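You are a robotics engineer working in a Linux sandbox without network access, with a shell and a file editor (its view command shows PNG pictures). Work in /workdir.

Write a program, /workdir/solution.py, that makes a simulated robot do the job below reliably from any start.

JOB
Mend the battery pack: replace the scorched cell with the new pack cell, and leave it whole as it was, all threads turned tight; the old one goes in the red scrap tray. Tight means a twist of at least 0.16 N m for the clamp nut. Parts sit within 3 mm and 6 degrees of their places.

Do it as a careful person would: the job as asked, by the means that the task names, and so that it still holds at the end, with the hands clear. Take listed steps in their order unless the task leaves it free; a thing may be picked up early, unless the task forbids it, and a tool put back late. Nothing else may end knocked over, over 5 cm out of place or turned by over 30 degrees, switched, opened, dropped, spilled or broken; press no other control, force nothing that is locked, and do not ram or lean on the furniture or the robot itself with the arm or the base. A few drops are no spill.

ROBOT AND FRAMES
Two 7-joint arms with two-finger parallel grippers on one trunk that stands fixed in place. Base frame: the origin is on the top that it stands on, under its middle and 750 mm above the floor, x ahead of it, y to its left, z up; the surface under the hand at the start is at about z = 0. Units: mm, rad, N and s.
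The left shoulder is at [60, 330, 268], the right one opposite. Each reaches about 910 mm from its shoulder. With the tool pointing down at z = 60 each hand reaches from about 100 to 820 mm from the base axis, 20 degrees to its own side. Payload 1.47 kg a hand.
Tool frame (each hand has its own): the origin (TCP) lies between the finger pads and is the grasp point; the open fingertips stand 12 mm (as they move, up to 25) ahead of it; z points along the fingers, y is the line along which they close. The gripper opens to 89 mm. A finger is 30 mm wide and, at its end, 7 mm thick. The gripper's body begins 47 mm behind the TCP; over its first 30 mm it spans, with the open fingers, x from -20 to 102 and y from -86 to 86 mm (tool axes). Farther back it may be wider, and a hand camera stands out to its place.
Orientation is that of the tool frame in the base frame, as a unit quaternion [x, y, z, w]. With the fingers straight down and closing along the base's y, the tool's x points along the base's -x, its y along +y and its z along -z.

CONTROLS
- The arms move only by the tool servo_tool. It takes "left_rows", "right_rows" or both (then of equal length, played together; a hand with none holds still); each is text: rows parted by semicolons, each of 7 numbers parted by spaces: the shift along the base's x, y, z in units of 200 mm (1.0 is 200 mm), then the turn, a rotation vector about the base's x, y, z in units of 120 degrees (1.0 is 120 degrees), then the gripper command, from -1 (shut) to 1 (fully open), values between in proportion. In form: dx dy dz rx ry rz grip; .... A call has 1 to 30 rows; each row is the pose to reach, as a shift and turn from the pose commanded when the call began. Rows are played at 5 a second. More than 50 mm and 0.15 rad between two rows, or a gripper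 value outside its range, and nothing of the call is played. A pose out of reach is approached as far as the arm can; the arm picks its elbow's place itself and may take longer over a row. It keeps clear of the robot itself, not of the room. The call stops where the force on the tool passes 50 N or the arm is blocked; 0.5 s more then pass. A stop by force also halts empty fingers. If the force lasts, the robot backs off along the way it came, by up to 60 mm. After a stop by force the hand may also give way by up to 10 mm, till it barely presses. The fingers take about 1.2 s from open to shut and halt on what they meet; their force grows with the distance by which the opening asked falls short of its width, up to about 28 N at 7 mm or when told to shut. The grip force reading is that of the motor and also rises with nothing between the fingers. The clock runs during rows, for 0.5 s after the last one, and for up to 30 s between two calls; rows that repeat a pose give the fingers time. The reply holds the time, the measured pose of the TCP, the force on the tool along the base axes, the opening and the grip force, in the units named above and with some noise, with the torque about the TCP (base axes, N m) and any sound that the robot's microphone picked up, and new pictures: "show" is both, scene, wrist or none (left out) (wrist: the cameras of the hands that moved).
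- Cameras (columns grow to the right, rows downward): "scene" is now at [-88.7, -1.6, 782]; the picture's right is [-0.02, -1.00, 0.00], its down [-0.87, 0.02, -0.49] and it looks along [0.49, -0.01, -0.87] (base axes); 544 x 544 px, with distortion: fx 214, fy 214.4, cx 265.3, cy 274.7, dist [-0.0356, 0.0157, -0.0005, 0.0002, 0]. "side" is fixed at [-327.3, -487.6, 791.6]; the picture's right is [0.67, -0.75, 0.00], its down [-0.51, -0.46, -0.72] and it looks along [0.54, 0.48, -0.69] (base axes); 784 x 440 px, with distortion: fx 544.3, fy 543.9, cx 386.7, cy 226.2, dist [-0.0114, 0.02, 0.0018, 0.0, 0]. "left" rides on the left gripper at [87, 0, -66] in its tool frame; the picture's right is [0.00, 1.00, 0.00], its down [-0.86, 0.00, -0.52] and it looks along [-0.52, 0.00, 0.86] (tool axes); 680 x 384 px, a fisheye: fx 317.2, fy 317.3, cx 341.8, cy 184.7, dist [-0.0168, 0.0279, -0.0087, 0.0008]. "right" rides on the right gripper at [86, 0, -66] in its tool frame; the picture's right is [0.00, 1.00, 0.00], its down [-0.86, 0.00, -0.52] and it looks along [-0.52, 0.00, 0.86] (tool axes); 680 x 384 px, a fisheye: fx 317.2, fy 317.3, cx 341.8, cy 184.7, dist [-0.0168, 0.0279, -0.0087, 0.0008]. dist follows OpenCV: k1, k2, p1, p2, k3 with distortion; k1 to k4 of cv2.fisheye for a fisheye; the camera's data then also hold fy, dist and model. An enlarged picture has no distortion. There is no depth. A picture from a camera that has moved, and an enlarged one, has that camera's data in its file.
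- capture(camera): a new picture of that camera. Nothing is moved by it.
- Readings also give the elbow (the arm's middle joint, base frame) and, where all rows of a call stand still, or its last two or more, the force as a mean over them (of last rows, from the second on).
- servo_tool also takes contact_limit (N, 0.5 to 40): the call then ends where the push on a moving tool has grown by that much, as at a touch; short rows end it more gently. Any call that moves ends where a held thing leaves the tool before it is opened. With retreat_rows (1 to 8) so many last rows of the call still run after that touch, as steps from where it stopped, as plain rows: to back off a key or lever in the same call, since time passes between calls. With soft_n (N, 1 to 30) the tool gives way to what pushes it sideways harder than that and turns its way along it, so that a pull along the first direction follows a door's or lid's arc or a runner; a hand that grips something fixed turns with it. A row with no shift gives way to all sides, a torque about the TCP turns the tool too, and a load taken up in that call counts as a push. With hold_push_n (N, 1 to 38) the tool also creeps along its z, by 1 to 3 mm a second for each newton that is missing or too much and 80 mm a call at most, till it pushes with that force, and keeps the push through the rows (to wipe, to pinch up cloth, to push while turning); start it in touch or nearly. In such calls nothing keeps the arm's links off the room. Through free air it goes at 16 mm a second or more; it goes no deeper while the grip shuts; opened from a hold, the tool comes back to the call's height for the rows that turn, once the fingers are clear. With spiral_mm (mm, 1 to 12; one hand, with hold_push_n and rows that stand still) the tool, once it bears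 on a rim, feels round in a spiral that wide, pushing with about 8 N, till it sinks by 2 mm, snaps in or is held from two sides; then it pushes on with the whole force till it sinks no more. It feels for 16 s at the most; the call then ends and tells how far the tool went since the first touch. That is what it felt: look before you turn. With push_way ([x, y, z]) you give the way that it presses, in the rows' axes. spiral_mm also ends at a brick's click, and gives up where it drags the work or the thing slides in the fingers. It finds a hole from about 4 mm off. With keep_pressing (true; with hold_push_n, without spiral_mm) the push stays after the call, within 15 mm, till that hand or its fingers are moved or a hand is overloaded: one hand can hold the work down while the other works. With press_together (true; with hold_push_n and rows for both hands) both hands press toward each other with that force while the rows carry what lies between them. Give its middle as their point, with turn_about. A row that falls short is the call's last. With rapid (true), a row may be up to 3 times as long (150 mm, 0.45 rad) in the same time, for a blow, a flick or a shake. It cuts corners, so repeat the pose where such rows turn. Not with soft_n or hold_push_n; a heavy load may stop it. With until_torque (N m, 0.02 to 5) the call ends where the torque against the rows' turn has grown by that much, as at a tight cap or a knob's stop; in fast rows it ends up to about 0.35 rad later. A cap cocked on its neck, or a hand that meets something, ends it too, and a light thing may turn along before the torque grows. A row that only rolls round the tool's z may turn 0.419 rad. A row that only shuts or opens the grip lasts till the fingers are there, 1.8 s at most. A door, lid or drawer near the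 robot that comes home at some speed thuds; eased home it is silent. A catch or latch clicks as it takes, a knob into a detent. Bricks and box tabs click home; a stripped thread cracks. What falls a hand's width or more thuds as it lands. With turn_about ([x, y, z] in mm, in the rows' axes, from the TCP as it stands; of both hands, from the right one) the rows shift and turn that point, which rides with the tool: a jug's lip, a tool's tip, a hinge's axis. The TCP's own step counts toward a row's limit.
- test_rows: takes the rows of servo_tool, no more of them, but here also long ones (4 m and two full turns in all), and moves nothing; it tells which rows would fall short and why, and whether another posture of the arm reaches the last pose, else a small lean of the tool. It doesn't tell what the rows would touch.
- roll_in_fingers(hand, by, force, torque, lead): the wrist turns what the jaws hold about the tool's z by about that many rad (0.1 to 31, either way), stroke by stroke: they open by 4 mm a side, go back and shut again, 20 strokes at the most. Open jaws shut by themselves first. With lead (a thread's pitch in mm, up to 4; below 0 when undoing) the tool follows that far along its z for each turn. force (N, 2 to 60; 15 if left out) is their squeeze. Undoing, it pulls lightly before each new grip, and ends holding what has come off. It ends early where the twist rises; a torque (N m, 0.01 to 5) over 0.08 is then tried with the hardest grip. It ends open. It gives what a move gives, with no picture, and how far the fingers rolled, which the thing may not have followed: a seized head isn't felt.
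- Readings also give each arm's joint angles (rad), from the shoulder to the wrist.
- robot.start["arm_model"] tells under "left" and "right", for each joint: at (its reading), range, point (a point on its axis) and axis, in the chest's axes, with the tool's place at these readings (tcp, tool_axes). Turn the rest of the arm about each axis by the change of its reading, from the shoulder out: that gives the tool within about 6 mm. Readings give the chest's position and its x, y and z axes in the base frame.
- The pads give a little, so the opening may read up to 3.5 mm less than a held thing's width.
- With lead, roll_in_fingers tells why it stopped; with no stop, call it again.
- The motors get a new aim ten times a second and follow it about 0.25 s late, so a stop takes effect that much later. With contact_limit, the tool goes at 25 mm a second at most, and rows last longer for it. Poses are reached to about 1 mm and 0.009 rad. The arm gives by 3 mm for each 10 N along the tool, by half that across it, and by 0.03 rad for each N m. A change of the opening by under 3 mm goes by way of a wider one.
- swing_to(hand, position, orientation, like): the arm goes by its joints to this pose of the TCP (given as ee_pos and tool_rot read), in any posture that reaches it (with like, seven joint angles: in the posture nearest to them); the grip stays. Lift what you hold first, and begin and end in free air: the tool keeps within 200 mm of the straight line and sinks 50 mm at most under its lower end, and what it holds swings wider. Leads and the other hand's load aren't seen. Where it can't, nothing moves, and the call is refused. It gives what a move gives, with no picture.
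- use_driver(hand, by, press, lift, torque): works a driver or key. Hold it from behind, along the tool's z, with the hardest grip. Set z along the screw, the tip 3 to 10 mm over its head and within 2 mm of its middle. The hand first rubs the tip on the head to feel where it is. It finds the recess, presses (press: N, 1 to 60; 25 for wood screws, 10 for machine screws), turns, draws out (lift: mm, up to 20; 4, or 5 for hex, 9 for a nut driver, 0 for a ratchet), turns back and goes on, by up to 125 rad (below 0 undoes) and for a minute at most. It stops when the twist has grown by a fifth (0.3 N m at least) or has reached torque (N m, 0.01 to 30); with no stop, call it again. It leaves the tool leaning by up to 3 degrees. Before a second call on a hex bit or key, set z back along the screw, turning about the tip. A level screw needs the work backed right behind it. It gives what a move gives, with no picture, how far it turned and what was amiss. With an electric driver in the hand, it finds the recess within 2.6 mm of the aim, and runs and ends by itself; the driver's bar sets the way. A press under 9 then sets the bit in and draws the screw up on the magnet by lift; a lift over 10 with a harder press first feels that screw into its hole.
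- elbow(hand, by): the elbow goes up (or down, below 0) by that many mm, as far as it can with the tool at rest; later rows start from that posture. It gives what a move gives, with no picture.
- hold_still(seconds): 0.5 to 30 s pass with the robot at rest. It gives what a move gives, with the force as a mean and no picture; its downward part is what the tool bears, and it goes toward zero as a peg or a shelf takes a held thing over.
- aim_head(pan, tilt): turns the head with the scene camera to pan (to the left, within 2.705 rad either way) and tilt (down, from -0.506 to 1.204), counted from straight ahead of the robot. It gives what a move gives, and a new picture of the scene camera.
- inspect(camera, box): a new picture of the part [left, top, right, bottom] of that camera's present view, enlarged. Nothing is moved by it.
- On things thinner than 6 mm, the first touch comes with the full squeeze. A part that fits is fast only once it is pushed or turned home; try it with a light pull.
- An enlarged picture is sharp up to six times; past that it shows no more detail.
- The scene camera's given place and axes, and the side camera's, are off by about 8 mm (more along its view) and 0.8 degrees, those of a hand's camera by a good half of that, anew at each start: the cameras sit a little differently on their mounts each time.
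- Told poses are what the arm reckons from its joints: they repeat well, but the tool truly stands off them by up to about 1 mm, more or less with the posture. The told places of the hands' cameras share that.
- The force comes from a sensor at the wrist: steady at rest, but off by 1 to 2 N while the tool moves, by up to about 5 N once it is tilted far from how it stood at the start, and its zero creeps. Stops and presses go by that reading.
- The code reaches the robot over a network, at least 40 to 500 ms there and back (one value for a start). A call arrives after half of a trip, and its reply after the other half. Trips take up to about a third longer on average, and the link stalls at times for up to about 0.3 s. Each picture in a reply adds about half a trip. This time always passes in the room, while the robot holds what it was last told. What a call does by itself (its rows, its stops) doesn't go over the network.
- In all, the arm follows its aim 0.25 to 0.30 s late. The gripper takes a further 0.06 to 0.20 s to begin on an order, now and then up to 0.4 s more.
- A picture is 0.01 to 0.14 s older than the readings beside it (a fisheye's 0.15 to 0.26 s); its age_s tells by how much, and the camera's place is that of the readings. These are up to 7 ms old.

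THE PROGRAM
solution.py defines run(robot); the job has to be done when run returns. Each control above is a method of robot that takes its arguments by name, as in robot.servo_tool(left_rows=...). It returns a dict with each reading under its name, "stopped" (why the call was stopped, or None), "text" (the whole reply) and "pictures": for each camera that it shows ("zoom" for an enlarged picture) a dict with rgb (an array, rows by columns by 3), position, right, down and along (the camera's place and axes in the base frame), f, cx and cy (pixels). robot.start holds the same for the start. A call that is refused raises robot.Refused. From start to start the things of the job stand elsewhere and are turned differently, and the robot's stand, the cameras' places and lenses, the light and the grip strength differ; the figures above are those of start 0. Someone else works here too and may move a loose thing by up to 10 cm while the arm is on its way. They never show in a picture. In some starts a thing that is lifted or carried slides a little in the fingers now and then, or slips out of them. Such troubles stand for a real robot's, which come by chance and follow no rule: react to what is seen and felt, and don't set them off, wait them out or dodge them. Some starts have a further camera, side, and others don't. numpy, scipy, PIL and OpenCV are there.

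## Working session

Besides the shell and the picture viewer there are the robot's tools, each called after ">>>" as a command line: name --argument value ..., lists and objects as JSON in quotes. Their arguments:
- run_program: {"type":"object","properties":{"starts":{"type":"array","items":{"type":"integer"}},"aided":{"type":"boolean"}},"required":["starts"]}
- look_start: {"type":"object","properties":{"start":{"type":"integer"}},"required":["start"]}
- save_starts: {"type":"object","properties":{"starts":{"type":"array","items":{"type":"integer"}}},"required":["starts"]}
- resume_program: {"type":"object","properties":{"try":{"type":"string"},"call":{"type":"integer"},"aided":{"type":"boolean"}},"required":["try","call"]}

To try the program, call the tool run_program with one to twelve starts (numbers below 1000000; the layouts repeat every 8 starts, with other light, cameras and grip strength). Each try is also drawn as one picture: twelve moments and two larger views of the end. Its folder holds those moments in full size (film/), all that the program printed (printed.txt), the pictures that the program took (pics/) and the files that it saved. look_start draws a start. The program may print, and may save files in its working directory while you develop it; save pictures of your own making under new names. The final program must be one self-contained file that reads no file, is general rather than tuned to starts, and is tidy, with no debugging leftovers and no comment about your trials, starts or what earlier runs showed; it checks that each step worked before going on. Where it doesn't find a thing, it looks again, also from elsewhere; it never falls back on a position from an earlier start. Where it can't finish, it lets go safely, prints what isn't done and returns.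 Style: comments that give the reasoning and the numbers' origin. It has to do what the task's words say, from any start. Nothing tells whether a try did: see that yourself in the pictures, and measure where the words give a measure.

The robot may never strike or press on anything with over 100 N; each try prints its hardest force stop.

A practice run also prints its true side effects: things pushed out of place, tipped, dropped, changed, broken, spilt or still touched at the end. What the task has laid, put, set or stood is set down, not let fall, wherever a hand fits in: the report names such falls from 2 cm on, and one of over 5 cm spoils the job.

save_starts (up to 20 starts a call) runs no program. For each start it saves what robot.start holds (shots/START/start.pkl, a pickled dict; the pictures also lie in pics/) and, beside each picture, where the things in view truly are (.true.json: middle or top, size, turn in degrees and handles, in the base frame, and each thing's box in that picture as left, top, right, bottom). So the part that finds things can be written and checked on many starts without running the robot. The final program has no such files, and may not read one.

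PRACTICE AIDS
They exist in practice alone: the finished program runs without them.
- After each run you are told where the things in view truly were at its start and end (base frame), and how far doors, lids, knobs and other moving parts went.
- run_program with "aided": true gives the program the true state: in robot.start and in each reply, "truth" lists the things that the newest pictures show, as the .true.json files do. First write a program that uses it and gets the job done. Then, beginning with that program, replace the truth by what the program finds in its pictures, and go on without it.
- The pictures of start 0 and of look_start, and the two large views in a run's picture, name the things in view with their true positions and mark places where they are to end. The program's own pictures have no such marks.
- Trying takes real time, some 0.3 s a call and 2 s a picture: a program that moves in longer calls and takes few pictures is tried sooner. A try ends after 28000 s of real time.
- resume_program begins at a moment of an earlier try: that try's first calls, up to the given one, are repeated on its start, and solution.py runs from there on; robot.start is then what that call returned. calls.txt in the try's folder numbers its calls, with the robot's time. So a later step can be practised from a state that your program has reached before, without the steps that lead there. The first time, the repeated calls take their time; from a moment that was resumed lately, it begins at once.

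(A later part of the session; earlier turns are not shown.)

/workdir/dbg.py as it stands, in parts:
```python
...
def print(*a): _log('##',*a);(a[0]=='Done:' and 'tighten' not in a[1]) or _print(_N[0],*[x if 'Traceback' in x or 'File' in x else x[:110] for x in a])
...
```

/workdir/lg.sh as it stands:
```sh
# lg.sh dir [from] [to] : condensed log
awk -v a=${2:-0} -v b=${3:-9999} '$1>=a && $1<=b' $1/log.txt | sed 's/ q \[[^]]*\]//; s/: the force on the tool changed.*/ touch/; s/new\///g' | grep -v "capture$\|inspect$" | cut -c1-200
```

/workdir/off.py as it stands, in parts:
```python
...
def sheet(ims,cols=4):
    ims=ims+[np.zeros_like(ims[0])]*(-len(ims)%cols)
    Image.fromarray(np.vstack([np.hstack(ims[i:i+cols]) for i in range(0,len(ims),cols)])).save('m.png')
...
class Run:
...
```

>>> run_program --starts '[70,71,72,73,74,75,76,77]' --aided true

```text
start 70: the program ran to its end; ended at 587 s after 332 calls; force stops 0; side effects: none; picture: runs/061_start70/film.png
truly, at the start (base frame, mm): battery pack base middle [131.0, 42.0, 59.0], turned -96.0 degrees; pack cell middle [135.0, 80.0, 42.0], turned -96.0 degrees; pack cell middle [132.0, 55.0, 42.0], turned -96.0 degrees; pack cell middle [224.0, 338.0, 37.0], turned -88.0 degrees; pack cell middle [127.0, 3.0, 42.0], turned -96.0 degrees; cell spacer middle [131.0, 42.0, 60.0], turned -96.0 degrees; copper bus bar middle [131.0, 42.0, 78.0], turned -96.0 degrees; pressure pad middle [131.0, 42.0, 85.0], turned -96.0 degrees; protection board middle [131.0, 42.0, 94.0], turned -96.0 degrees; pack lid middle [131.0, 42.0, 102.0], turned -96.0 degrees; clamp nut middle [137.0, 105.0, 114.0], turned -96.0 degrees; clamp nut middle [124.0, -22.0, 114.0], turned -96.0 degrees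; scorched cell middle [129.0, 29.0, 42.0], turned -96.0 degrees; red scrap tray top [200.0, -299.0, 4.0], turned -116.0 degrees; dust blower middle [328.0, 335.0, 56.0], turned -85.0 degrees; leaflet middle [318.0, 15.0, 133.0], turned -90.0 degrees
truly, at the end (base frame, mm): battery pack base middle [129.0, 41.0, 59.0], turned -95.0 degrees; pack cell middle [132.0, 80.0, 43.0], turned -95.0 degrees; pack cell middle [130.0, 55.0, 43.0], turned -95.0 degrees; pack cell middle [224.0, 338.0, 37.0], turned -88.0 degrees; pack cell middle [125.0, 3.0, 43.0], turned -95.0 degrees; cell spacer middle [128.0, 42.0, 60.0], turned -95.0 degrees; copper bus bar middle [129.0, 42.0, 78.0], turned -95.0 degrees; pressure pad middle [207.0, -5.0, 4.0], turned -92.0 degrees; protection board middle [385.0, 318.0, 6.0], turned 90.0 degrees; pack lid middle [504.0, -535.0, 5.0], turned 90.0 degrees; clamp nut middle [288.0, -413.0, 8.0], turned 77.0 degrees; clamp nut middle [265.0, -465.0, 8.0], turned 79.0 degrees; scorched cell middle [128.0, 29.0, 43.0], turned -95.0 degrees; red scrap tray top [200.0, -300.0, 4.0], turned -116.0 degrees; dust blower middle [328.0, 335.0, 56.0], turned -85.0 degrees; leaflet middle [547.0, 445.0, 133.0], turned -90.0 degrees
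137 Trying again: the lid slipped out of the fingers
183 Trying again: the protection board slipped out of the fingers
300 Trying again: the pressure pad slipped out of the fingers
314 Trying again: no hand got round the pressure pad
319 Trying again: no hand got round the pressure pad
324 Trying again: no hand got round the pressure pad
329 Trying again: no hand got round the pressure pad
329 Giving up: it did not work in 5 attempts
329 Not done: taking off the pressure pad; taking off the bus bar; finding the scorched cell; putting the scorched cell in t

start 71: the program ran to its end; ended at 475 s after 266 calls; force stops 0; side effects: none; picture: runs/061_start71/film.png
truly, at the start (base frame, mm): battery pack base middle [125.0, 14.0, 59.0], turned -82.0 degrees; pack cell middle [120.0, 53.0, 42.0], turned -82.0 degrees; pack cell middle [123.0, 27.0, 42.0], turned -82.0 degrees; pack cell middle [170.0, 324.0, 37.0], turned -109.0 degrees; pack cell middle [130.0, -25.0, 42.0], turned -82.0 degrees; cell spacer middle [125.0, 14.0, 60.0], turned -82.0 degrees; copper bus bar middle [125.0, 14.0, 78.0], turned -82.0 degrees; pressure pad middle [125.0, 14.0, 85.0], turned -82.0 degrees; protection board middle [125.0, 14.0, 94.0], turned -82.0 degrees; pack lid middle [125.0, 14.0, 102.0], turned -82.0 degrees; clamp nut middle [117.0, 77.0, 114.0], turned -82.0 degrees; clamp nut middle [133.0, -50.0, 114.0], turned -82.0 degrees; scorched cell middle [127.0, 1.0, 42.0], turned -82.0 degrees; red scrap tray top [223.0, -371.0, 4.0], turned -105.0 degrees; leaflet middle [318.0, 15.0, 133.0], turned -90.0 degrees; folded t-shirt middle [540.0, 98.0, 31.0], turned 1.0 degrees
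truly, at the end (base frame, mm): 
135 Trying again: the lid slipped out of the fingers
180 Trying again: the protection board slipped out of the fingers
254 Trying again: the left arm did not get where it was sent
257 Trying again: the left arm did not get where it was sent
260 Trying again: the left arm did not get where it was sent
263 Trying again: the left arm did not get where it was sent
263 Giving up: it did not work in 5 attempts
263 Not done: taking off the protection board; taking off the pressure pad; taking off the bus bar; finding the scorched cel
266 Not done: taking the hand back to its rest (the left arm did not get where it was sent)

start 72: the program ran to its end; ended at 812 s after 446 calls; force stops 0; side effects: none; picture: runs/061_start72/film.png
truly, at the start (base frame, mm): battery pack base middle [125.0, 43.0, 59.0], turned -83.0 degrees; pack cell middle [121.0, 81.0, 42.0], turned -83.0 degrees; pack cell middle [124.0, 56.0, 42.0], turned -83.0 degrees; pack cell middle [221.0, 313.0, 37.0], turned -66.0 degrees; pack cell middle [130.0, 4.0, 42.0], turned -83.0 degrees; cell spacer middle [125.0, 43.0, 60.0], turned -83.0 degrees; copper bus bar middle [125.0, 43.0, 78.0], turned -83.0 degrees; pressure pad middle [125.0, 43.0, 85.0], turned -83.0 degrees; protection board middle [125.0, 43.0, 94.0], turned -83.0 degrees; pack lid middle [125.0, 43.0, 102.0], turned -83.0 degrees; clamp nut middle [118.0, 106.0, 114.0], turned -83.0 degrees; clamp nut middle [133.0, -21.0, 114.0], turned -83.0 degrees; scorched cell middle [127.0, 30.0, 42.0], turned -83.0 degrees; red scrap tray top [200.0, -357.0, 4.0], turned -75.0 degrees; dust blower middle [328.0, 335.0, 56.0], turned -85.0 degrees; leaflet middle [319.0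, 2.0, 133.0], turned -90.0 degrees
truly, at the end (base frame, mm): battery pack base middle [127.0, 40.0, 59.0], turned -85.0 degrees; pack cell middle [123.0, 79.0, 43.0], turned -85.0 degrees; pack cell middle [126.0, 53.0, 43.0], turned -84.0 degrees; pack cell middle [221.0, 313.0, 37.0], turned -66.0 degrees; pack cell middle [131.0, 1.0, 43.0], turned -85.0 degrees; cell spacer middle [127.0, 39.0, 60.0], turned -85.0 degrees; copper bus bar middle [217.0, -201.0, 3.0], turned -92.0 degrees; pressure pad middle [120.0, -181.0, 11.0], turned -180.0 degrees; protection board middle [445.0, -547.0, 6.0], turned 90.0 degrees; pack lid middle [505.0, -546.0, 5.0], turned 90.0 degrees; clamp nut middle [240.0, -498.0, 8.0], turned 90.0 degrees; clamp nut middle [301.0, -473.0, 8.0], turned 77.0 degrees; scorched cell middle [128.0, 27.0, 43.0], turned -84.0 degrees; red scrap tray top [200.0, -357.0, 4.0], turned -75.0 degrees; dust blower middle [328.0, 335.0, 56.0], turned -85.0 degrees; leaflet middle [547.0, 445.0, 133.0], turned -90.0 degrees
138 Trying again: the lid slipped out of the fingers
184 Trying again: the protection board slipped out of the fingers
228 Trying again: the pressure pad slipped out of the fingers
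288 Trying again: the bus bar slipped out of the fingers
443 Giving up: the bus bar is nowhere to be seen
443 Not done: taking off the bus bar; finding the scorched cell; putting the scorched cell in the red tray; fitting the new

start 73: the program ran to its end; ended at 425 s after 171 calls; force stops 0; side effects: none; picture: runs/061_start73/film.png
truly, at the start (base frame, mm): battery pack base middle [131.0, 45.0, 59.0], turned -83.0 degrees; pack cell middle [126.0, 83.0, 42.0], turned -83.0 degrees; pack cell middle [129.0, 58.0, 42.0], turned -83.0 degrees; pack cell middle [170.0, 326.0, 37.0], turned -86.0 degrees; pack cell middle [136.0, 6.0, 42.0], turned -83.0 degrees; cell spacer middle [131.0, 45.0, 60.0], turned -83.0 degrees; copper bus bar middle [131.0, 45.0, 78.0], turned -83.0 degrees; pressure pad middle [131.0, 45.0, 85.0], turned -83.0 degrees; protection board middle [131.0, 45.0, 94.0], turned -83.0 degrees; pack lid middle [131.0, 45.0, 102.0], turned -83.0 degrees; clamp nut middle [123.0, 108.0, 114.0], turned -83.0 degrees; clamp nut middle [139.0, -19.0, 114.0], turned -83.0 degrees; scorched cell middle [132.0, 32.0, 42.0], turned -83.0 degrees; red scrap tray top [189.0, -347.0, 4.0], turned -124.0 degrees; leaflet middle [318.0, 15.0, 133.0], turned -90.0 degrees; dust blower middle [328.0, 335.0, 56.0], turned -85.0 degrees
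truly, at the end (base frame, mm): battery pack base middle [131.0, 44.0, 59.0], turned -83.0 degrees; pack cell middle [126.0, 83.0, 43.0], turned -83.0 degrees; pack cell middle [129.0, 57.0, 43.0], turned -83.0 degrees; pack cell middle [170.0, 326.0, 37.0], turned -86.0 degrees; pack cell middle [136.0, 6.0, 43.0], turned -83.0 degrees; cell spacer middle [131.0, 44.0, 60.0], turned -83.0 degrees; copper bus bar middle [131.0, 44.0, 78.0], turned -83.0 degrees; pressure pad middle [131.0, 44.0, 85.0], turned -83.0 degrees; protection board middle [131.0, 44.0, 95.0], turned -83.0 degrees; pack lid middle [198.0, -60.0, 11.0], turned -90.0 degrees; clamp nut middle [287.0, -413.0, 8.0], turned 87.0 degrees; clamp nut middle [264.0, -461.0, 8.0], turned 91.0 degrees; scorched cell middle [133.0, 31.0, 43.0], turned -83.0 degrees; red scrap tray top [189.0, -347.0, 4.0], turned -124.0 degrees; dust blower middle [328.0, 335.0, 56.0], turned -85.0 degrees; leaflet middle [547.0, 445.0, 133.0], turned -90.0 degrees
137 Trying again: the lid slipped out of the fingers
150 Trying again: no hand got round the lid
156 Trying again: no hand got round the lid
162 Trying again: no hand got round the lid
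168 Trying again: no hand got round the lid
168 Giving up: it did not work in 5 attempts
168 Not done: taking off the lid; taking off the protection board; taking off the pressure pad; taking off the bus bar; find

start 74: the program ran to its end; ended at 413 s after 169 calls; force stops 0; side effects: none; picture: runs/061_start74/film.png
truly, at the start (base frame, mm): battery pack base middle [139.0, 31.0, 59.0], turned -95.0 degrees; pack cell middle [142.0, 70.0, 42.0], turned -95.0 degrees; pack cell middle [140.0, 44.0, 42.0], turned -95.0 degrees; pack cell middle [200.0, 304.0, 37.0], turned -57.0 degrees; pack cell middle [135.0, -8.0, 42.0], turned -95.0 degrees; cell spacer middle [139.0, 31.0, 60.0], turned -95.0 degrees; copper bus bar middle [139.0, 31.0, 78.0], turned -95.0 degrees; pressure pad middle [139.0, 31.0, 85.0], turned -95.0 degrees; protection board middle [139.0, 31.0, 94.0], turned -95.0 degrees; pack lid middle [139.0, 31.0, 102.0], turned -95.0 degrees; clamp nut middle [145.0, 95.0, 114.0], turned -95.0 degrees; clamp nut middle [133.0, -33.0, 114.0], turned -95.0 degrees; scorched cell middle [137.0, 18.0, 42.0], turned -95.0 degrees; red scrap tray top [210.0, -330.0, 4.0], turned -106.0 degrees; dust blower middle [328.0, 335.0, 56.0], turned -85.0 degrees; leaflet middle [318.0, 15.0, 133.0], turned -90.0 degrees
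truly, at the end (base frame, mm): battery pack base middle [138.0, 30.0, 59.0], turned -95.0 degrees; pack cell middle [142.0, 69.0, 43.0], turned -95.0 degrees; pack cell middle [140.0, 43.0, 43.0], turned -95.0 degrees; pack cell middle [200.0, 304.0, 37.0], turned -57.0 degrees; pack cell middle [135.0, -8.0, 43.0], turned -95.0 degrees; cell spacer middle [138.0, 30.0, 60.0], turned -95.0 degrees; copper bus bar middle [138.0, 30.0, 78.0], turned -95.0 degrees; pressure pad middle [138.0, 30.0, 85.0], turned -95.0 degrees; protection board middle [138.0, 30.0, 95.0], turned -95.0 degrees; pack lid middle [201.0, -30.0, 10.0], turned -93.0 degrees; clamp nut middle [384.0, -437.0, 8.0], turned 76.0 degrees; clamp nut middle [504.0, -474.0, 8.0], turned -101.0 degrees; scorched cell middle [137.0, 17.0, 43.0], turned -95.0 degrees; red scrap tray top [210.0, -330.0, 4.0], turned -106.0 degrees; dust blower middle [328.0, 335.0, 56.0], turned -85.0 degrees; leaflet middle [547.0, 445.0, 133.0], turned -90.0 degrees
136 Trying again: the lid slipped out of the fingers
148 Trying again: no hand got round the lid
154 Trying again: no hand got round the lid
160 Trying again: no hand got round the lid
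166 Trying again: no hand got round the lid
166 Giving up: it did not work in 5 attempts
166 Not done: taking off the lid; taking off the protection board; taking off the pressure pad; taking off the bus bar; find

start 75: the program ran to its end; ended at 397 s after 172 calls; force stops 0; side effects: none; picture: runs/061_start75/film.png
truly, at the start (base frame, mm): battery pack base middle [108.0, -10.0, 59.0], turned -89.0 degrees; pack cell middle [107.0, 29.0, 42.0], turned -89.0 degrees; pack cell middle [108.0, 3.0, 42.0], turned -89.0 degrees; pack cell middle [201.0, 337.0, 37.0], turned -112.0 degrees; pack cell middle [109.0, -49.0, 42.0], turned -89.0 degrees; cell spacer middle [108.0, -10.0, 60.0], turned -89.0 degrees; copper bus bar middle [108.0, -10.0, 78.0], turned -89.0 degrees; pressure pad middle [108.0, -10.0, 85.0], turned -89.0 degrees; protection board middle [108.0, -10.0, 94.0], turned -89.0 degrees; pack lid middle [108.0, -10.0, 102.0], turned -89.0 degrees; clamp nut middle [106.0, 54.0, 114.0], turned -89.0 degrees; clamp nut middle [110.0, -74.0, 114.0], turned -89.0 degrees; scorched cell middle [108.0, -23.0, 42.0], turned -89.0 degrees; red scrap tray top [204.0, -347.0, 4.0], turned -64.0 degrees; leaflet middle [301.0, -9.0, 133.0], turned -89.0 degrees; dust blower middle [328.0, 335.0, 56.0], turned -85.0 degrees
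truly, at the end (base frame, mm): battery pack base middle [108.0, -11.0, 59.0], turned -88.0 degrees; pack cell middle [107.0, 28.0, 43.0], turned -88.0 degrees; pack cell middle [108.0, 3.0, 43.0], turned -88.0 degrees; pack cell middle [201.0, 337.0, 37.0], turned -112.0 degrees; pack cell middle [109.0, -49.0, 43.0], turned -88.0 degrees; cell spacer middle [108.0, -10.0, 60.0], turned -88.0 degrees; copper bus bar middle [108.0, -10.0, 78.0], turned -89.0 degrees; pressure pad middle [108.0, -10.0, 85.0], turned -89.0 degrees; protection board middle [108.0, -10.0, 95.0], turned -89.0 degrees; pack lid middle [181.0, -97.0, 5.0], turned -84.0 degrees; clamp nut middle [228.0, -510.0, 8.0], turned 138.0 degrees; clamp nut middle [516.0, -486.0, 8.0], turned -98.0 degrees; scorched cell middle [109.0, -23.0, 43.0], turned -88.0 degrees; red scrap tray top [204.0, -347.0, 4.0], turned -64.0 degrees; dust blower middle [328.0, 335.0, 56.0], turned -85.0 degrees; leaflet middle [547.0, 445.0, 133.0], turned -90.0 degrees
140 Trying again: the lid slipped out of the fingers
151 Trying again: no hand got round the lid
157 Trying again: no hand got round the lid
163 Trying again: no hand got round the lid
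169 Trying again: no hand got round the lid
169 Giving up: it did not work in 5 attempts
169 Not done: taking off the lid; taking off the protection board; taking off the pressure pad; taking off the bus bar; find

start 76: the program ran to its end; ended at 2055 s after 1134 calls; force stops 0; side effects: none; picture: runs/061_start76/film.png
truly, at the start (base frame, mm): battery pack base middle [136.0, 47.0, 59.0], turned -99.0 degrees; pack cell middle [142.0, 86.0, 42.0], turned -99.0 degrees; pack cell middle [138.0, 60.0, 42.0], turned -99.0 degrees; pack cell middle [219.0, 300.0, 37.0], turned -82.0 degrees; pack cell middle [130.0, 9.0, 42.0], turned -99.0 degrees; cell spacer middle [136.0, 47.0, 60.0], turned -99.0 degrees; copper bus bar middle [136.0, 47.0, 78.0], turned -99.0 degrees; pressure pad middle [136.0, 47.0, 85.0], turned -99.0 degrees; protection board middle [136.0, 47.0, 94.0], turned -99.0 degrees; pack lid middle [136.0, 47.0, 102.0], turned -99.0 degrees; clamp nut middle [146.0, 110.0, 114.0], turned -99.0 degrees; clamp nut middle [126.0, -16.0, 114.0], turned -99.0 degrees; scorched cell middle [134.0, 34.0, 42.0], turned -99.0 degrees; red scrap tray top [183.0, -311.0, 4.0], turned -97.0 degrees; leaflet middle [318.0, 15.0, 133.0], turned -90.0 degrees; dust blower middle [328.0, 335.0, 56.0], turned -85.0 degrees
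truly, at the end (base frame, mm): battery pack base middle [136.0, 47.0, 59.0], turned -99.0 degrees; pack cell middle [142.0, 86.0, 43.0], turned -99.0 degrees; pack cell middle [138.0, 60.0, 43.0], turned -99.0 degrees; pack cell middle [134.0, 34.0, 43.0], turned -31.0 degrees; pack cell middle [130.0, 9.0, 43.0], turned -99.0 degrees; cell spacer middle [136.0, 47.0, 60.0], turned -99.0 degrees; copper bus bar middle [136.0, 48.0, 78.0], turned -99.0 degrees; pressure pad middle [136.0, 48.0, 85.0], turned -99.0 degrees; protection board middle [136.0, 47.0, 95.0], turned 81.0 degrees; pack lid middle [136.0, 47.0, 102.0], turned -99.0 degrees; clamp nut middle [288.0, -413.0, 8.0], turned 75.0 degrees; clamp nut middle [265.0, -462.0, 8.0], turned 77.0 degrees; scorched cell middle [182.0, -311.0, 37.0], turned -170.0 degrees; red scrap tray top [183.0, -311.0, 4.0], turned -97.0 degrees; dust blower middle [328.0, 335.0, 56.0], turned -85.0 degrees; leaflet middle [547.0, 445.0, 133.0], turned -90.0 degrees
136 Trying again: the lid slipped out of the fingers
181 Trying again: the protection board slipped out of the fingers
338 Trying again: the pressure pad slipped out of the fingers
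386 Trying again: the bus bar slipped out of the fingers
516 Trying again: the bus bar slipped out of the fingers
589 Trying again: the fingers did not close on the bus bar
661 Trying again: the pressure pad slipped out of the fingers
710 Trying again: the protection board slipped out of the fingers
751 Trying again: the fingers did not close on the protection board
849 Trying again: the protection board slipped out of the fingers
851 Trying again: the right arm did not get where it was sent
1074 Trying again: the lid slipped out of the fingers

start 77: the program ran to its end; ended at 835 s after 787 calls; force stops 3, the hardest at 50 N; side effects: none; picture: runs/061_start77/film.png
truly, at the start (base frame, mm): battery pack base middle [143.0, 35.0, 59.0], turned -93.0 degrees; pack cell middle [145.0, 74.0, 42.0], turned -93.0 degrees; pack cell middle [144.0, 48.0, 42.0], turned -93.0 degrees; pack cell middle [225.0, 306.0, 37.0], turned -77.0 degrees; pack cell middle [141.0, -4.0, 42.0], turned -93.0 degrees; cell spacer middle [143.0, 35.0, 60.0], turned -93.0 degrees; copper bus bar middle [143.0, 35.0, 78.0], turned -93.0 degrees; pressure pad middle [143.0, 35.0, 85.0], turned -93.0 degrees; protection board middle [143.0, 35.0, 94.0], turned -93.0 degrees; pack lid middle [143.0, 35.0, 102.0], turned -93.0 degrees; clamp nut middle [146.0, 99.0, 114.0], turned -93.0 degrees; clamp nut middle [140.0, -29.0, 114.0], turned -93.0 degrees; scorched cell middle [143.0, 22.0, 42.0], turned -93.0 degrees; red scrap tray top [225.0, -331.0, 4.0], turned -59.0 degrees; dust blower middle [328.0, 335.0, 56.0], turned -85.0 degrees; leaflet middle [318.0, 15.0, 133.0], turned -90.0 degrees
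truly, at the end (base frame, mm): battery pack base middle [142.0, 34.0, 59.0], turned -93.0 degrees; pack cell middle [144.0, 73.0, 43.0], turned -92.0 degrees; pack cell middle [143.0, 47.0, 43.0], turned -92.0 degrees; pack cell middle [225.0, 306.0, 37.0], turned -77.0 degrees; pack cell middle [140.0, -5.0, 43.0], turned -92.0 degrees; cell spacer middle [142.0, 34.0, 60.0], turned -92.0 degrees; copper bus bar middle [287.0, 401.0, 3.0], turned -3.0 degrees; pressure pad middle [436.0, -548.0, 4.0], turned 91.0 degrees; protection board middle [492.0, -536.0, 6.0], turned 90.0 degrees; pack lid middle [82.0, 181.0, 5.0], turned 0.0 degrees; clamp nut middle [226.0, -510.0, 8.0], turned 78.0 degrees; clamp nut middle [275.0, -497.0, 8.0], turned 77.0 degrees; scorched cell middle [141.0, 21.0, 43.0], turned -92.0 degrees; red scrap tray top [225.0, -331.0, 4.0], turned -59.0 degrees; dust blower middle [328.0, 335.0, 56.0], turned -85.0 degrees; leaflet middle [547.0, 445.0, 133.0], turned -90.0 degrees
143 Trying again: the lid slipped out of the fingers
171 Trying again: no hand got round the lid
234 Trying again: the protection board slipped out of the fingers
287 Trying again: the pressure pad slipped out of the fingers
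303 Trying again: the fingers did not close on the pressure pad
344 Trying again: the bus bar slipped out of the fingers
459 Trying again: the left arm did not get where it was sent
540 Trying again: the left arm did not get where it was sent
621 Trying again: the left arm did not get where it was sent
702 Trying again: the left arm did not get where it was sent
702 Giving up: it did not work in 5 attempts
702 Not done: taking off the bus bar; finding the scorched cell; putting the scorched cell in the red tray; fitting the new
```

```bash
cd /workdir; grep -h "INJECT" runs/061_start7*/log.txt | cut -c1-80 | tr '\n' '|'; python3 - <<'E'
from off import *
ims=[]
for s,name in ((70,'pressure pad'),(73,'lid'),(74,'lid'),(75,'lid'),(71,'protection board'),(77,'lid')):
    r=Run(f'runs/061_start{s}');L=[l for l in r.log if f'SIGHT {name} [' in l]
    l=L[-1] if s not in(71,77) else [x for x in L if int(x.split()[0])>(180 if s==71 else 143)][1]
    n=int(l.split()[0]);print(s,l[:150]);n=max(k for k in r.calls if k<=n and 'zoom' not in r.file[k])
    im=np.array(Image.open(r.file[n]).convert('RGB'));ims.append(im[:,90:590])
sheet(ims,3)
E
```

```text
135 t334 ## INJECT lid [ 346.8 -357. 153.5 -45.4 0. ]|181 t406 ## INJECT protection board [ 236.3 -247.8 154.3 -27.2 0. ]|298 t540 ## INJECT pressure pad [159.3 -64.9 190.5 85.5 0. ]|133 t319 ## INJECT lid [ 466.8 -493.5 159.8 -78.7 0. ]|178 t386 ## INJECT protection board [145.6 -87.1 155.6 38.5 0. ]|136 t359 ## INJECT lid [ 206.8 -246.3 170.7 20. 0. ]|182 t442 ## INJECT protection board [ 296. -340.2 154.1 -43.8 0. ]|226 t522 ## INJECT pressure pad [ 240.1 -245.2 167.2 -27.1 0. ]|286 t633 ## INJECT bus bar [ 247.4 -242.6 153.9 91.3 0. ]|135 t366 ## INJECT lid [163.7 -68.1 165.3 51.3 0. ]|134 t360 ## INJECT lid [154.7 -35.8 157.3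 59.1 0. ]|138 t350 ## INJECT lid [ 142. -102.2 170.5 52.5 0. ]|134 t376 ## INJECT lid [ 172.9 -123.9 172.3 31.3 0. ]|179 t464 ## INJECT protection board [149.5 -39.2 156.7 39.1 0. ]|336 t664 ## INJECT pressure pad [ 206.4 -146.9 206. 83.7 0. ]|384 t747 ## INJECT bus bar [ 177.6 -198.9 162.9 -16.5 0. ]|514 t1002 ## INJECT bus bar [ 234. -242.1 162.6 -49.9 0. ]|659 t1251 ## INJECT pressure pad [ 324. -309.1 206. 89.1 0. ]|708 t1339 ## INJECT protection board [ 212.2 -191.2 213.7 -4.1 0. ]|1072 t1928 ## INJECT lid [ 182.9 -130.3 171.5 16.9 0. ]|141 t317 ## INJECT lid [119.8 109.5 154. 42.1 0. ]|232 t471 ## INJECT protection board [ 409. -437.5 157.5 -65.2 0. ]|285 t538 ## INJECT pressure pad [157. -69.5 156.4 33.3 0. ]|342 t619 ## INJECT bus bar [ 207.9 -265.3 183.3 88.8 0. ]|70 329 t577 SIGHT pressure pad [206.8 -4.9 8. 88.3 0. ] 0.94 0.94 0.96 0.97 ERR [-0.2 0.1 0. ] 0.3 tilt 0
73 167 t413 SIGHT lid [196.8 -60.7 10. 90.1 0. ] 0.50 0.73 0.62 0.72 0.73 ERR [ -1.2 -0.7 -12. ] 0.1 tilt 161
74 165 t402 SIGHT lid [201. -31.6 10. 87.5 0. ] 0.72 0.72 0.72 0.75 ERR [ 0. -1.6 -11. ] 0.5 tilt 176
75 168 t387 SIGHT lid [181.5 -97.3 10. 95.5 0. ] 0.77 0.77 0.77 0.75 ERR [ 0.5 -0.3 0. ] -0.5 tilt 180
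71 196 t396 SIGHT protection board [190.4 -81. 14.9 78.8 0.7] 0.79 0.89 0.81 0.86 0.89 ERR [ 1.4 1. -7.1] -0.2 tilt 159
77 154 t346 SIGHT lid [ 84.5 114.5 15.6 94.1 4.4] 0.60 0.93 0.89 0.93 0.93 ERR [ 0.5 1.5 -6.4] 0.1 tilt 4
```

View /workdir/m.png

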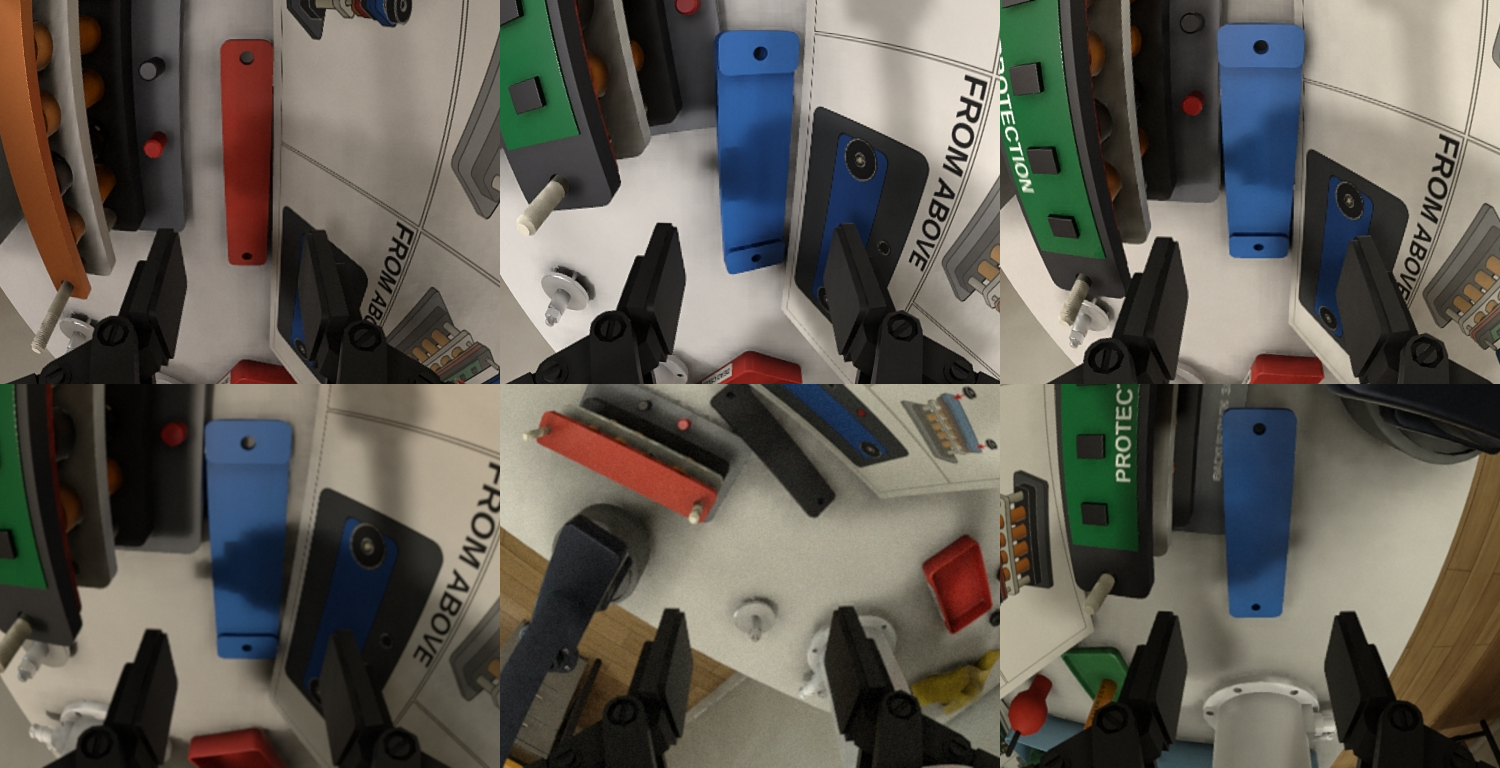

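```bash
cd /workdir && grep -v "capture$\|inspect$\|every row" runs/061_start71/log.txt | awk '$1>=222 && $1<=257' | sed 's/_travel2\///; s/take_off\///; s/ tq [^ ]*//' | cut -c1-250 | grep -v "lift_out\|settle" | sed 's,park/parking_place/<genexpr>/leads_to/reaches,,' | awk '!(/ROUTE|test_rows/) || (++n%8==0)'
```

```text
229 t412 SIGHT protection board 0 0.14 0.52 0.04 0.35 0.10 0
230 t412 SIGHT protection board [189.4 -81.9 11. 78.8 0. ] 0.68 0.81 0.70 0.79 0.69 ERR [ 0.4 0.1 -11. ] -0.2 tilt 159
231 t423 pick_up/plan_grip/gets_to/travel r [ 330.3 -329.6 400.1] f [ 0.2 -0.2 0.3] w 59.8 g 0.1 q [ 0.1 -0.7 -0. 2.1 -0. 1.7 0. ]  
233 t425 pick_up/use/travel r [ 330.2 -329.6 400.1] f [ 0.1 -0.2 -0.1] w 59.8 g 0.1 q [ 0.1 -0.7 -0. 2.1 -0. 1.7 0. ]  
234 t429 pick_up/use/travel l [123.9 13.8 179.9] f [-0.1 0.4 0.4] w 46.1 g 0.1 q [ 1. -0.5 0.3 2.6 0.2 1. -0.2]  
236 t429 SIGHT pressure pad [123.5 12.7 89. 97.7 0. ] 0.86 0.86 0.91 0.91 ERR [-0.5 -0.3 0. ] -0.3 tilt 0
237 t433 pick_up/travel l [ 181.5 -118.4 65.5] f [0.2 0.4 0.2] w 47.9 g 0.1 q [ 1. 0.5 0.4 1.9 -0.3 1.2 -0.2]  
238 t434 pick_up/take/reach_down/travel l [ 181.6 -118.4 55.6] f [0.2 0.5 0.1] w 47.9 g 0.0 q [ 1. 0.5 0.4 1.9 -0.3 1.1 -0.2]  
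241 t439 pick_up/take/reach_down/feel l [ 182.5 -118.8 30.1] f [0.1 0.3 0.4] w 47.9 g 0.1 q [ 1.1 0.5 0.3 1.9 -0.3 1.1 -0.2]  
242 t441 pick_up/take/grasp/set_opening l [ 182.4 -118.7 30.2] f [0.1 0.5 0.4] w 34.6 g 27.6 q [ 1.1 0.5 0.3 1.9 -0.3 1.1 -0.2]  
247 t453 park/set_down/travel l [ 192.8 -238.2 64.8] f [-0.8 0.5 0.2] w 34.6 g 28.5 q [1.1 0.8 0.2 1.4 0.1 1.3 0.7]  
249 t453 HOLD protection board [-28.7 0.6 30.8] [-179.7 -20. ] 0.06 0.18 0.02 0.05 0.10 ERR [ -0.7 -0.5 -11.4] 0.7 tilt 159
249 t453 PRIOR protection board ERR [ -0.7 -0.5 -11.4] 0.7 tilt 159
250 t455 park/set_down l [ 192.8 -238.6 55.6] f [-0.8 0.3 0.2] w 34.6 g 28.5 q [1.1 0.8 0.2 1.4 0.1 1.2 0.7]  
251 t458 park/set_down/feel l [ 192.6 -238.5 30.2] f [-1. 0.5 0.8] w 34.6 g 27.8 q [1.1 0.8 0.2 1.4 0.1 1.2 0.7] stopped in row 15 (left hand): the force on the tool changed by as much as was asked; the commanded pose now l 
252 t460 park/set_down/release/set_opening l [ 192.7 -238.4 30.3] f [-1.1 0.6 0.5] w 42.1 g 0.0 q [1.1 0.8 0.2 1.4 0.1 1.2 0.7]  
253 t461 park/set_down l [ 193.3 -238.6 60.5] f [-1. 0.4 0.4] w 42.1 g 0.0 q [1.1 0.8 0.2 1.4 0.1 1.2 0.7]  
254 t463 locate/lookouts/use/travel l [ 193.2 -238.6 206.9] f [-0.8 0.5 0.7] w 42.1 g 0.1 q [1.1 0.7 0.2 1.2 0.1 1.6 0.8]  
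254 t463 ## Trying again: the left arm did not get where it was sent
255 t464 back_off/set_opening l [ 193.2 -238.6 207.4] f [-1. 0.5 0.7] w 50.0 g 0.1 q [1.1 0.7 0.2 1.2 0.1 1.6 0.8]  
256 t465 back_off l [ 192.9 -238.2 211.8] f [-1.1 0.6 0.5] w 50.0 g 0.0 q [1.1 0.7 0.2 1.2 0.1 1.6 0.8]  
256 t465 ROUTE [ 193. -238. 218. -31. -20.] [141. 106. 306. -15. -10.] [330. 330. 400. 0. 0.]
257 t466 pick_up/locate/lookouts/use/travel l [ 192.9 -238.2 211.6] f [-1.1 0.6 0.5] w 50.0 g 0.0 q [1.1 0.7 0.2 1.2 0.1 1.6 0.8]  
257 t466 ## Trying again: the left arm did not get where it was sent
```

```bash
cd /workdir && grep -v "capture$\|inspect$\|every row" runs/061_start77/log.txt | awk '$1>=356 && $1<=463' | sed 's/_travel2\///; s/take_off\///; s/ tq [^ ]*//' | cut -c1-250 | grep -v "lift_out\|settle" | sed 's,park/parking_place/<genexpr>/leads_to/reaches,,' | awk '!(/ROUTE|test_rows/) || (++n%25==0) || $1==458'; grep "SIGHT bus" runs/061_start72/log.txt | awk '$1>288' | head -8 | cut -c1-150
```

```text
356 t633 look_for/locate/travel r [ 190.5 -206.5 159.7] f [0.2 0.5 0.3] w 38.1 g 0.0 q [ 0.4 -1.2 0.4 3. 0.4 1.3 -0.8]  ['stops so far: 1']
358 t633 SIGHT bus bar [ 190.5 -207.2 6. 67.2 0. ] 0.89 0.89 0.89 0.89 ERR [-0.5 -1.2 0. ] 0.2 tilt 0
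359 t635 pick_up/locate/lookouts/travel r [ 190.5 -206.5 159.7] f [0.1 0.3 0.3] w 38.1 g 0.1 q [ 0.4 -1.2 0.4 3. 0.4 1.3 -0.8]  ['stops so far: 1']
361 t635 SIGHT bus bar [ 190.5 -207.2 6. 67.2 0. ] 0.89 0.89 0.89 0.89 ERR [-0.5 -1.2 0. ] 0.2 tilt 0
362 t639 pick_up/plan_grip/gets_to/travel r [ 329.9 -329.6 399.6] f [0. 0.2 0.7] w 60.0 g 0.1 q [-0.3 -0.7 0.2 2.1 0.1 1.7 -0.2]  ['stops so far: 1']
368 t641 pick_up/use/travel r [ 329.8 -329.6 399.5] f [0.1 0.3 0.4] w 60.0 g 0.1 q [-0.3 -0.7 0.2 2.1 0.1 1.7 -0.2]  ['stops so far: 1']
369 t646 pick_up/use/travel l [140.4 34.3 154.3] f [-0.4 0.1 -0.2] w 53.7 g 0.1 q [ 2.6 -1.2 -1.1 2.6 -1. 1.5 0.5]  ['stops so far: 1']
371 t646 SIGHT spacer [142.5 34.5 64. 87.4 0. ] 0.87 0.87 0.87 0.80 ERR [0.5 0.5 0. ] -0.6 tilt 0
372 t653 pick_up/travel l [ 190.5 -206.3 60.7] f [-0.2 -0.2 0.3] w 31.5 g 0.1 q [ 2.1 0.7 -0.8 1.9 0.6 0.9 2.1]  ['stops so far: 1']
373 t655 pick_up/take/reach_down/travel l [ 190.1 -206.6 51.1] f [-0.6 -0.3 0.2] w 31.5 g 0.0 q [ 2. 0.7 -0.8 1.9 0.6 0.9 2.1]  ['stops so far: 1']
376 t660 pick_up/take/reach_down/feel l [ 190.8 -207. 26. ] f [-0.5 0.3 0.2] w 31.5 g 0.1 q [ 2. 0.7 -0.8 1.9 0.7 0.8 2.1]  ['stops so far: 1']
377 t661 pick_up/take/grasp/set_opening l [ 190.8 -206.9 26. ] f [-0.4 0.3 0.2] w 18.0 g 28.1 q [ 2. 0.7 -0.8 1.9 0.7 0.8 2.1]  ['stops so far: 1']
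386 t666 ROUTE [ 190. -207. 161. 67. 0.] [ 205. -133. 161. -57. 0.] [ 100. -180. 161. -180. 0.]
399 t666  test_rows left hand would fall short: row 2, 3, 4, 5 (row 2: the arm would meet the other arm; short by 82.0 mm and 1.93
411 t666 ROUTE [ 190. -207. 154. 67. 0.] [ 185. -143. 154. -72. 0.] [ 120. -200. 154. -210. 0.]
424 t666  test_rows left hand would fall short: row 2, 3, 4, 5 (row 2: the arm would meet the other arm; short by 86.0 mm and 2.23
436 t666 ROUTE [ 190. -207. 154. 67. 0.] [155. -83. 154. -57. 0.] [ 120. -200. 154. -180. 0.]
449 t666  test_rows left hand would fall short: row 2, 3, 4, 5 (row 2: the arm would meet the other arm; short by 74.0 mm and 1.93
458 t695 park/set_down/travel l [287.2 402. 151.6] f [ 0.1 -0.1 -0.7] w 18.0 g 27.7 q [-0.3 -0.8 -0. 2.9 -0. 1. 2.8]  ['stops so far: 1']
459 t696 park/set_down/travel l [294.4 404.4 77. ] f [-3.6 -5.1 31.4] w 18.0 g 27.5 q [-0.3 -0.5 0. 3. -0. 0.6 2.8]  ['stops so far: 1']
459 t696 ## Trying again: the left arm did not get where it was sent
293 t643 SIGHT bus bar 0 0.34 0.35 0.01 0.02 0.00 0
295 t643 SIGHT bus bar 0 0.02 0.32 0.01 0.01 0.01 0
299 t649 SIGHT bus bar 0 0.15 0.15 0.00 0.00 0.00 0
303 t649 SIGHT bus bar 0 0.13 0.45 0.00 0.00 0.00 0
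311 t656 SIGHT bus bar 0 0.22 0.36 0.00 0.00 0.00 0
318 t656 SIGHT bus bar 0 0.13 0.26 0.00 0.00 0.00 0
333 t669 SIGHT bus bar [ 216.3 -202.3 6. 87.4 0. ] 0.32 0.49 0.00 0.00 0.00 ERR [-0.7 -1.3 0. ] -0.6 tilt 0
343 t669 SIGHT bus bar [ -20.5 -165. 138. 89.8 0. ] 0.07 0.55 0.40 0.42 0.46 ERR [-237.5 36. 132. ] 1.8 tilt 0
```

```bash
cd /workdir && n=$(grep -m1 "stops so far" runs/061_start77/log.txt | cut -d' ' -f1); bash lg.sh runs/061_start77 $((n-16)) $((n+4)) | sed 's/_travel2\///; s/take_off\///; s/ tq [^ ]*//' | grep -v "every row"; python3 - <<'E'
from off import *
r=Run('runs/061_start72');ims=[cv2.resize(np.array(Image.open(r.file[n]).convert('RGB')),(500,500)) for n in (293,333)]
r=Run('runs/061_start77');im=np.array(Image.open('runs/061_start77/film.png').convert('RGB'));ims.append(cv2.resize(im[600:1000,120:520],(500,500)))
sheet(ims,3)
E
```

```text
155 t348 pick_up/locate/lookouts/travel l [ 84.6 114.2 130.4] f [-0.2 0.4 0.3] w 55.5 g 0.0  
157 t348 SIGHT lid [ 84.7 114.5 15.7 94.1 4.5] 0.66 0.93 0.93 0.93 0.93 ERR [ 0.7 1.5 -6.3] 0.1 tilt 4
158 t348 ROUTE [ 84. 114. 177. -86. 0.] [267. 342. 265. -43. 0.] [330. 330. 400. 0. 0.]
159 t354 pick_up/plan_grip/gets_to/travel l [330.5 329.3 400.4] f [-0.1 0.3 0.5] w 59.7 g 0.2  
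159 t354 ROUTE [ 330. -330. 400. 0. 0.] [ 116. -149. 233. 47. 7.] [ 82. 151. 187. 94. 15.]
160 t354 pick_up/plan_grip/gets_to/leads_to/reaches test_rows right hand would fall short: row 3, 4, 5 (row 3: the arm would meet the other arm; short by 14.0 mm and 0.035
160 t354 ROUTE [ 330. -330. 400. 0. 0.] [ 116. -149. 233. 47. 7.] [ 82. 151. 187. 94. 15.]
161 t354 pick_up/plan_grip/gets_to/leads_to/reaches test_rows right hand would fall short: row 3, 4, 5 (row 3: the arm would meet the other arm; short by 14.0 mm and 0.035
161 t354 ROUTE [ 330. -330. 400. 0. 0.] [206. -89. 281. 47. 0.] [ 82. 151. 281. 94. 0.]
162 t354 pick_up/plan_grip/gets_to/leads_to/reaches test_rows right hand would fall short: row 4, 5 (row 4: the arm would meet the other arm; short by 179.0 mm and 0.0 rad;
162 t354 ROUTE [ 330. -330. 400. 0. 0.] [ 116. -149. 233. 47. 7.] [ 82. 151. 187. 94. 15.]
163 t354 pick_up/plan_grip/gets_to/leads_to/reaches test_rows right hand would fall short: row 3, 4, 5 (row 3: the arm would meet the other arm; short by 14.0 mm and 0.035
163 t354 ROUTE [ 330. -330. 400. 0. 0.] [205. -80. 255. 47. 7.] [ 81. 170. 255. 94. 15.]
164 t354 pick_up/plan_grip/gets_to/leads_to/reaches test_rows right hand would fall short: row 4, 5 (row 4: the arm would meet the other arm; short by 156.0 mm and 0.0 rad;
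164 t354 ROUTE [330. 330. 400. 0. 0.] [128. 99. 282. 2. 22.] [-14. 107. 174. 4. 45.]
165 t354 ROUTE [330. 330. 400. 0. 0.] [128. 99. 278. 2. 22.] [-14. 107. 174. 4. 45.]
166 t362 pick_up/plan_grip/draw_out/reach_down/travel l [ 71. 113.3 72.6] f [-0.5 0.5 0.4] w 0.0 g 23.1  
167 t364 pick_up/plan_grip/draw_out/reach_down/settle l [ 71.2 113.6 72.4] f [-0.3 0.8 0.7] w 0.0 g 22.3  
168 t365 pick_up/plan_grip/draw_out/reach_down/settle l [ 69.8 113.1 71.5] f [-0.4 0.8 0.6] w 0.0 g 22.9  
169 t367 pick_up/plan_grip/draw_out/reach_down/feel l [ 69.7 112.7 47.1] f [-0.9 0.5 0.3] w 0.0 g 22.6  
170 t370 pick_up/plan_grip/draw_out/press l [ 69.6 112.9 42. ] f [-0.5 0.9 3.3] w 0.0 g 22.3  
171 t373 pick_up/plan_grip/draw_out l [ 66.6 155.4 37.8] f [-0.5 0.6 1.3] w 0.0 g 22.1 stopped in row 13 (left hand): the arm was blocked (arm near the robot's body); the commanded p
171 t373 ## Trying again: no hand got round the lid
172 t375 back_off l [ 66.1 155.9 77.7] f [-0.5 0.5 0.7] w 0.0 g 22.5  ['stops so far: 1']
173 t380 pick_up/locate/lookouts/travel l [ 79.9 174.7 175.4] f [-0.3 0.6 0.2] w 56.1 g 0.0  ['stops so far: 1']
```

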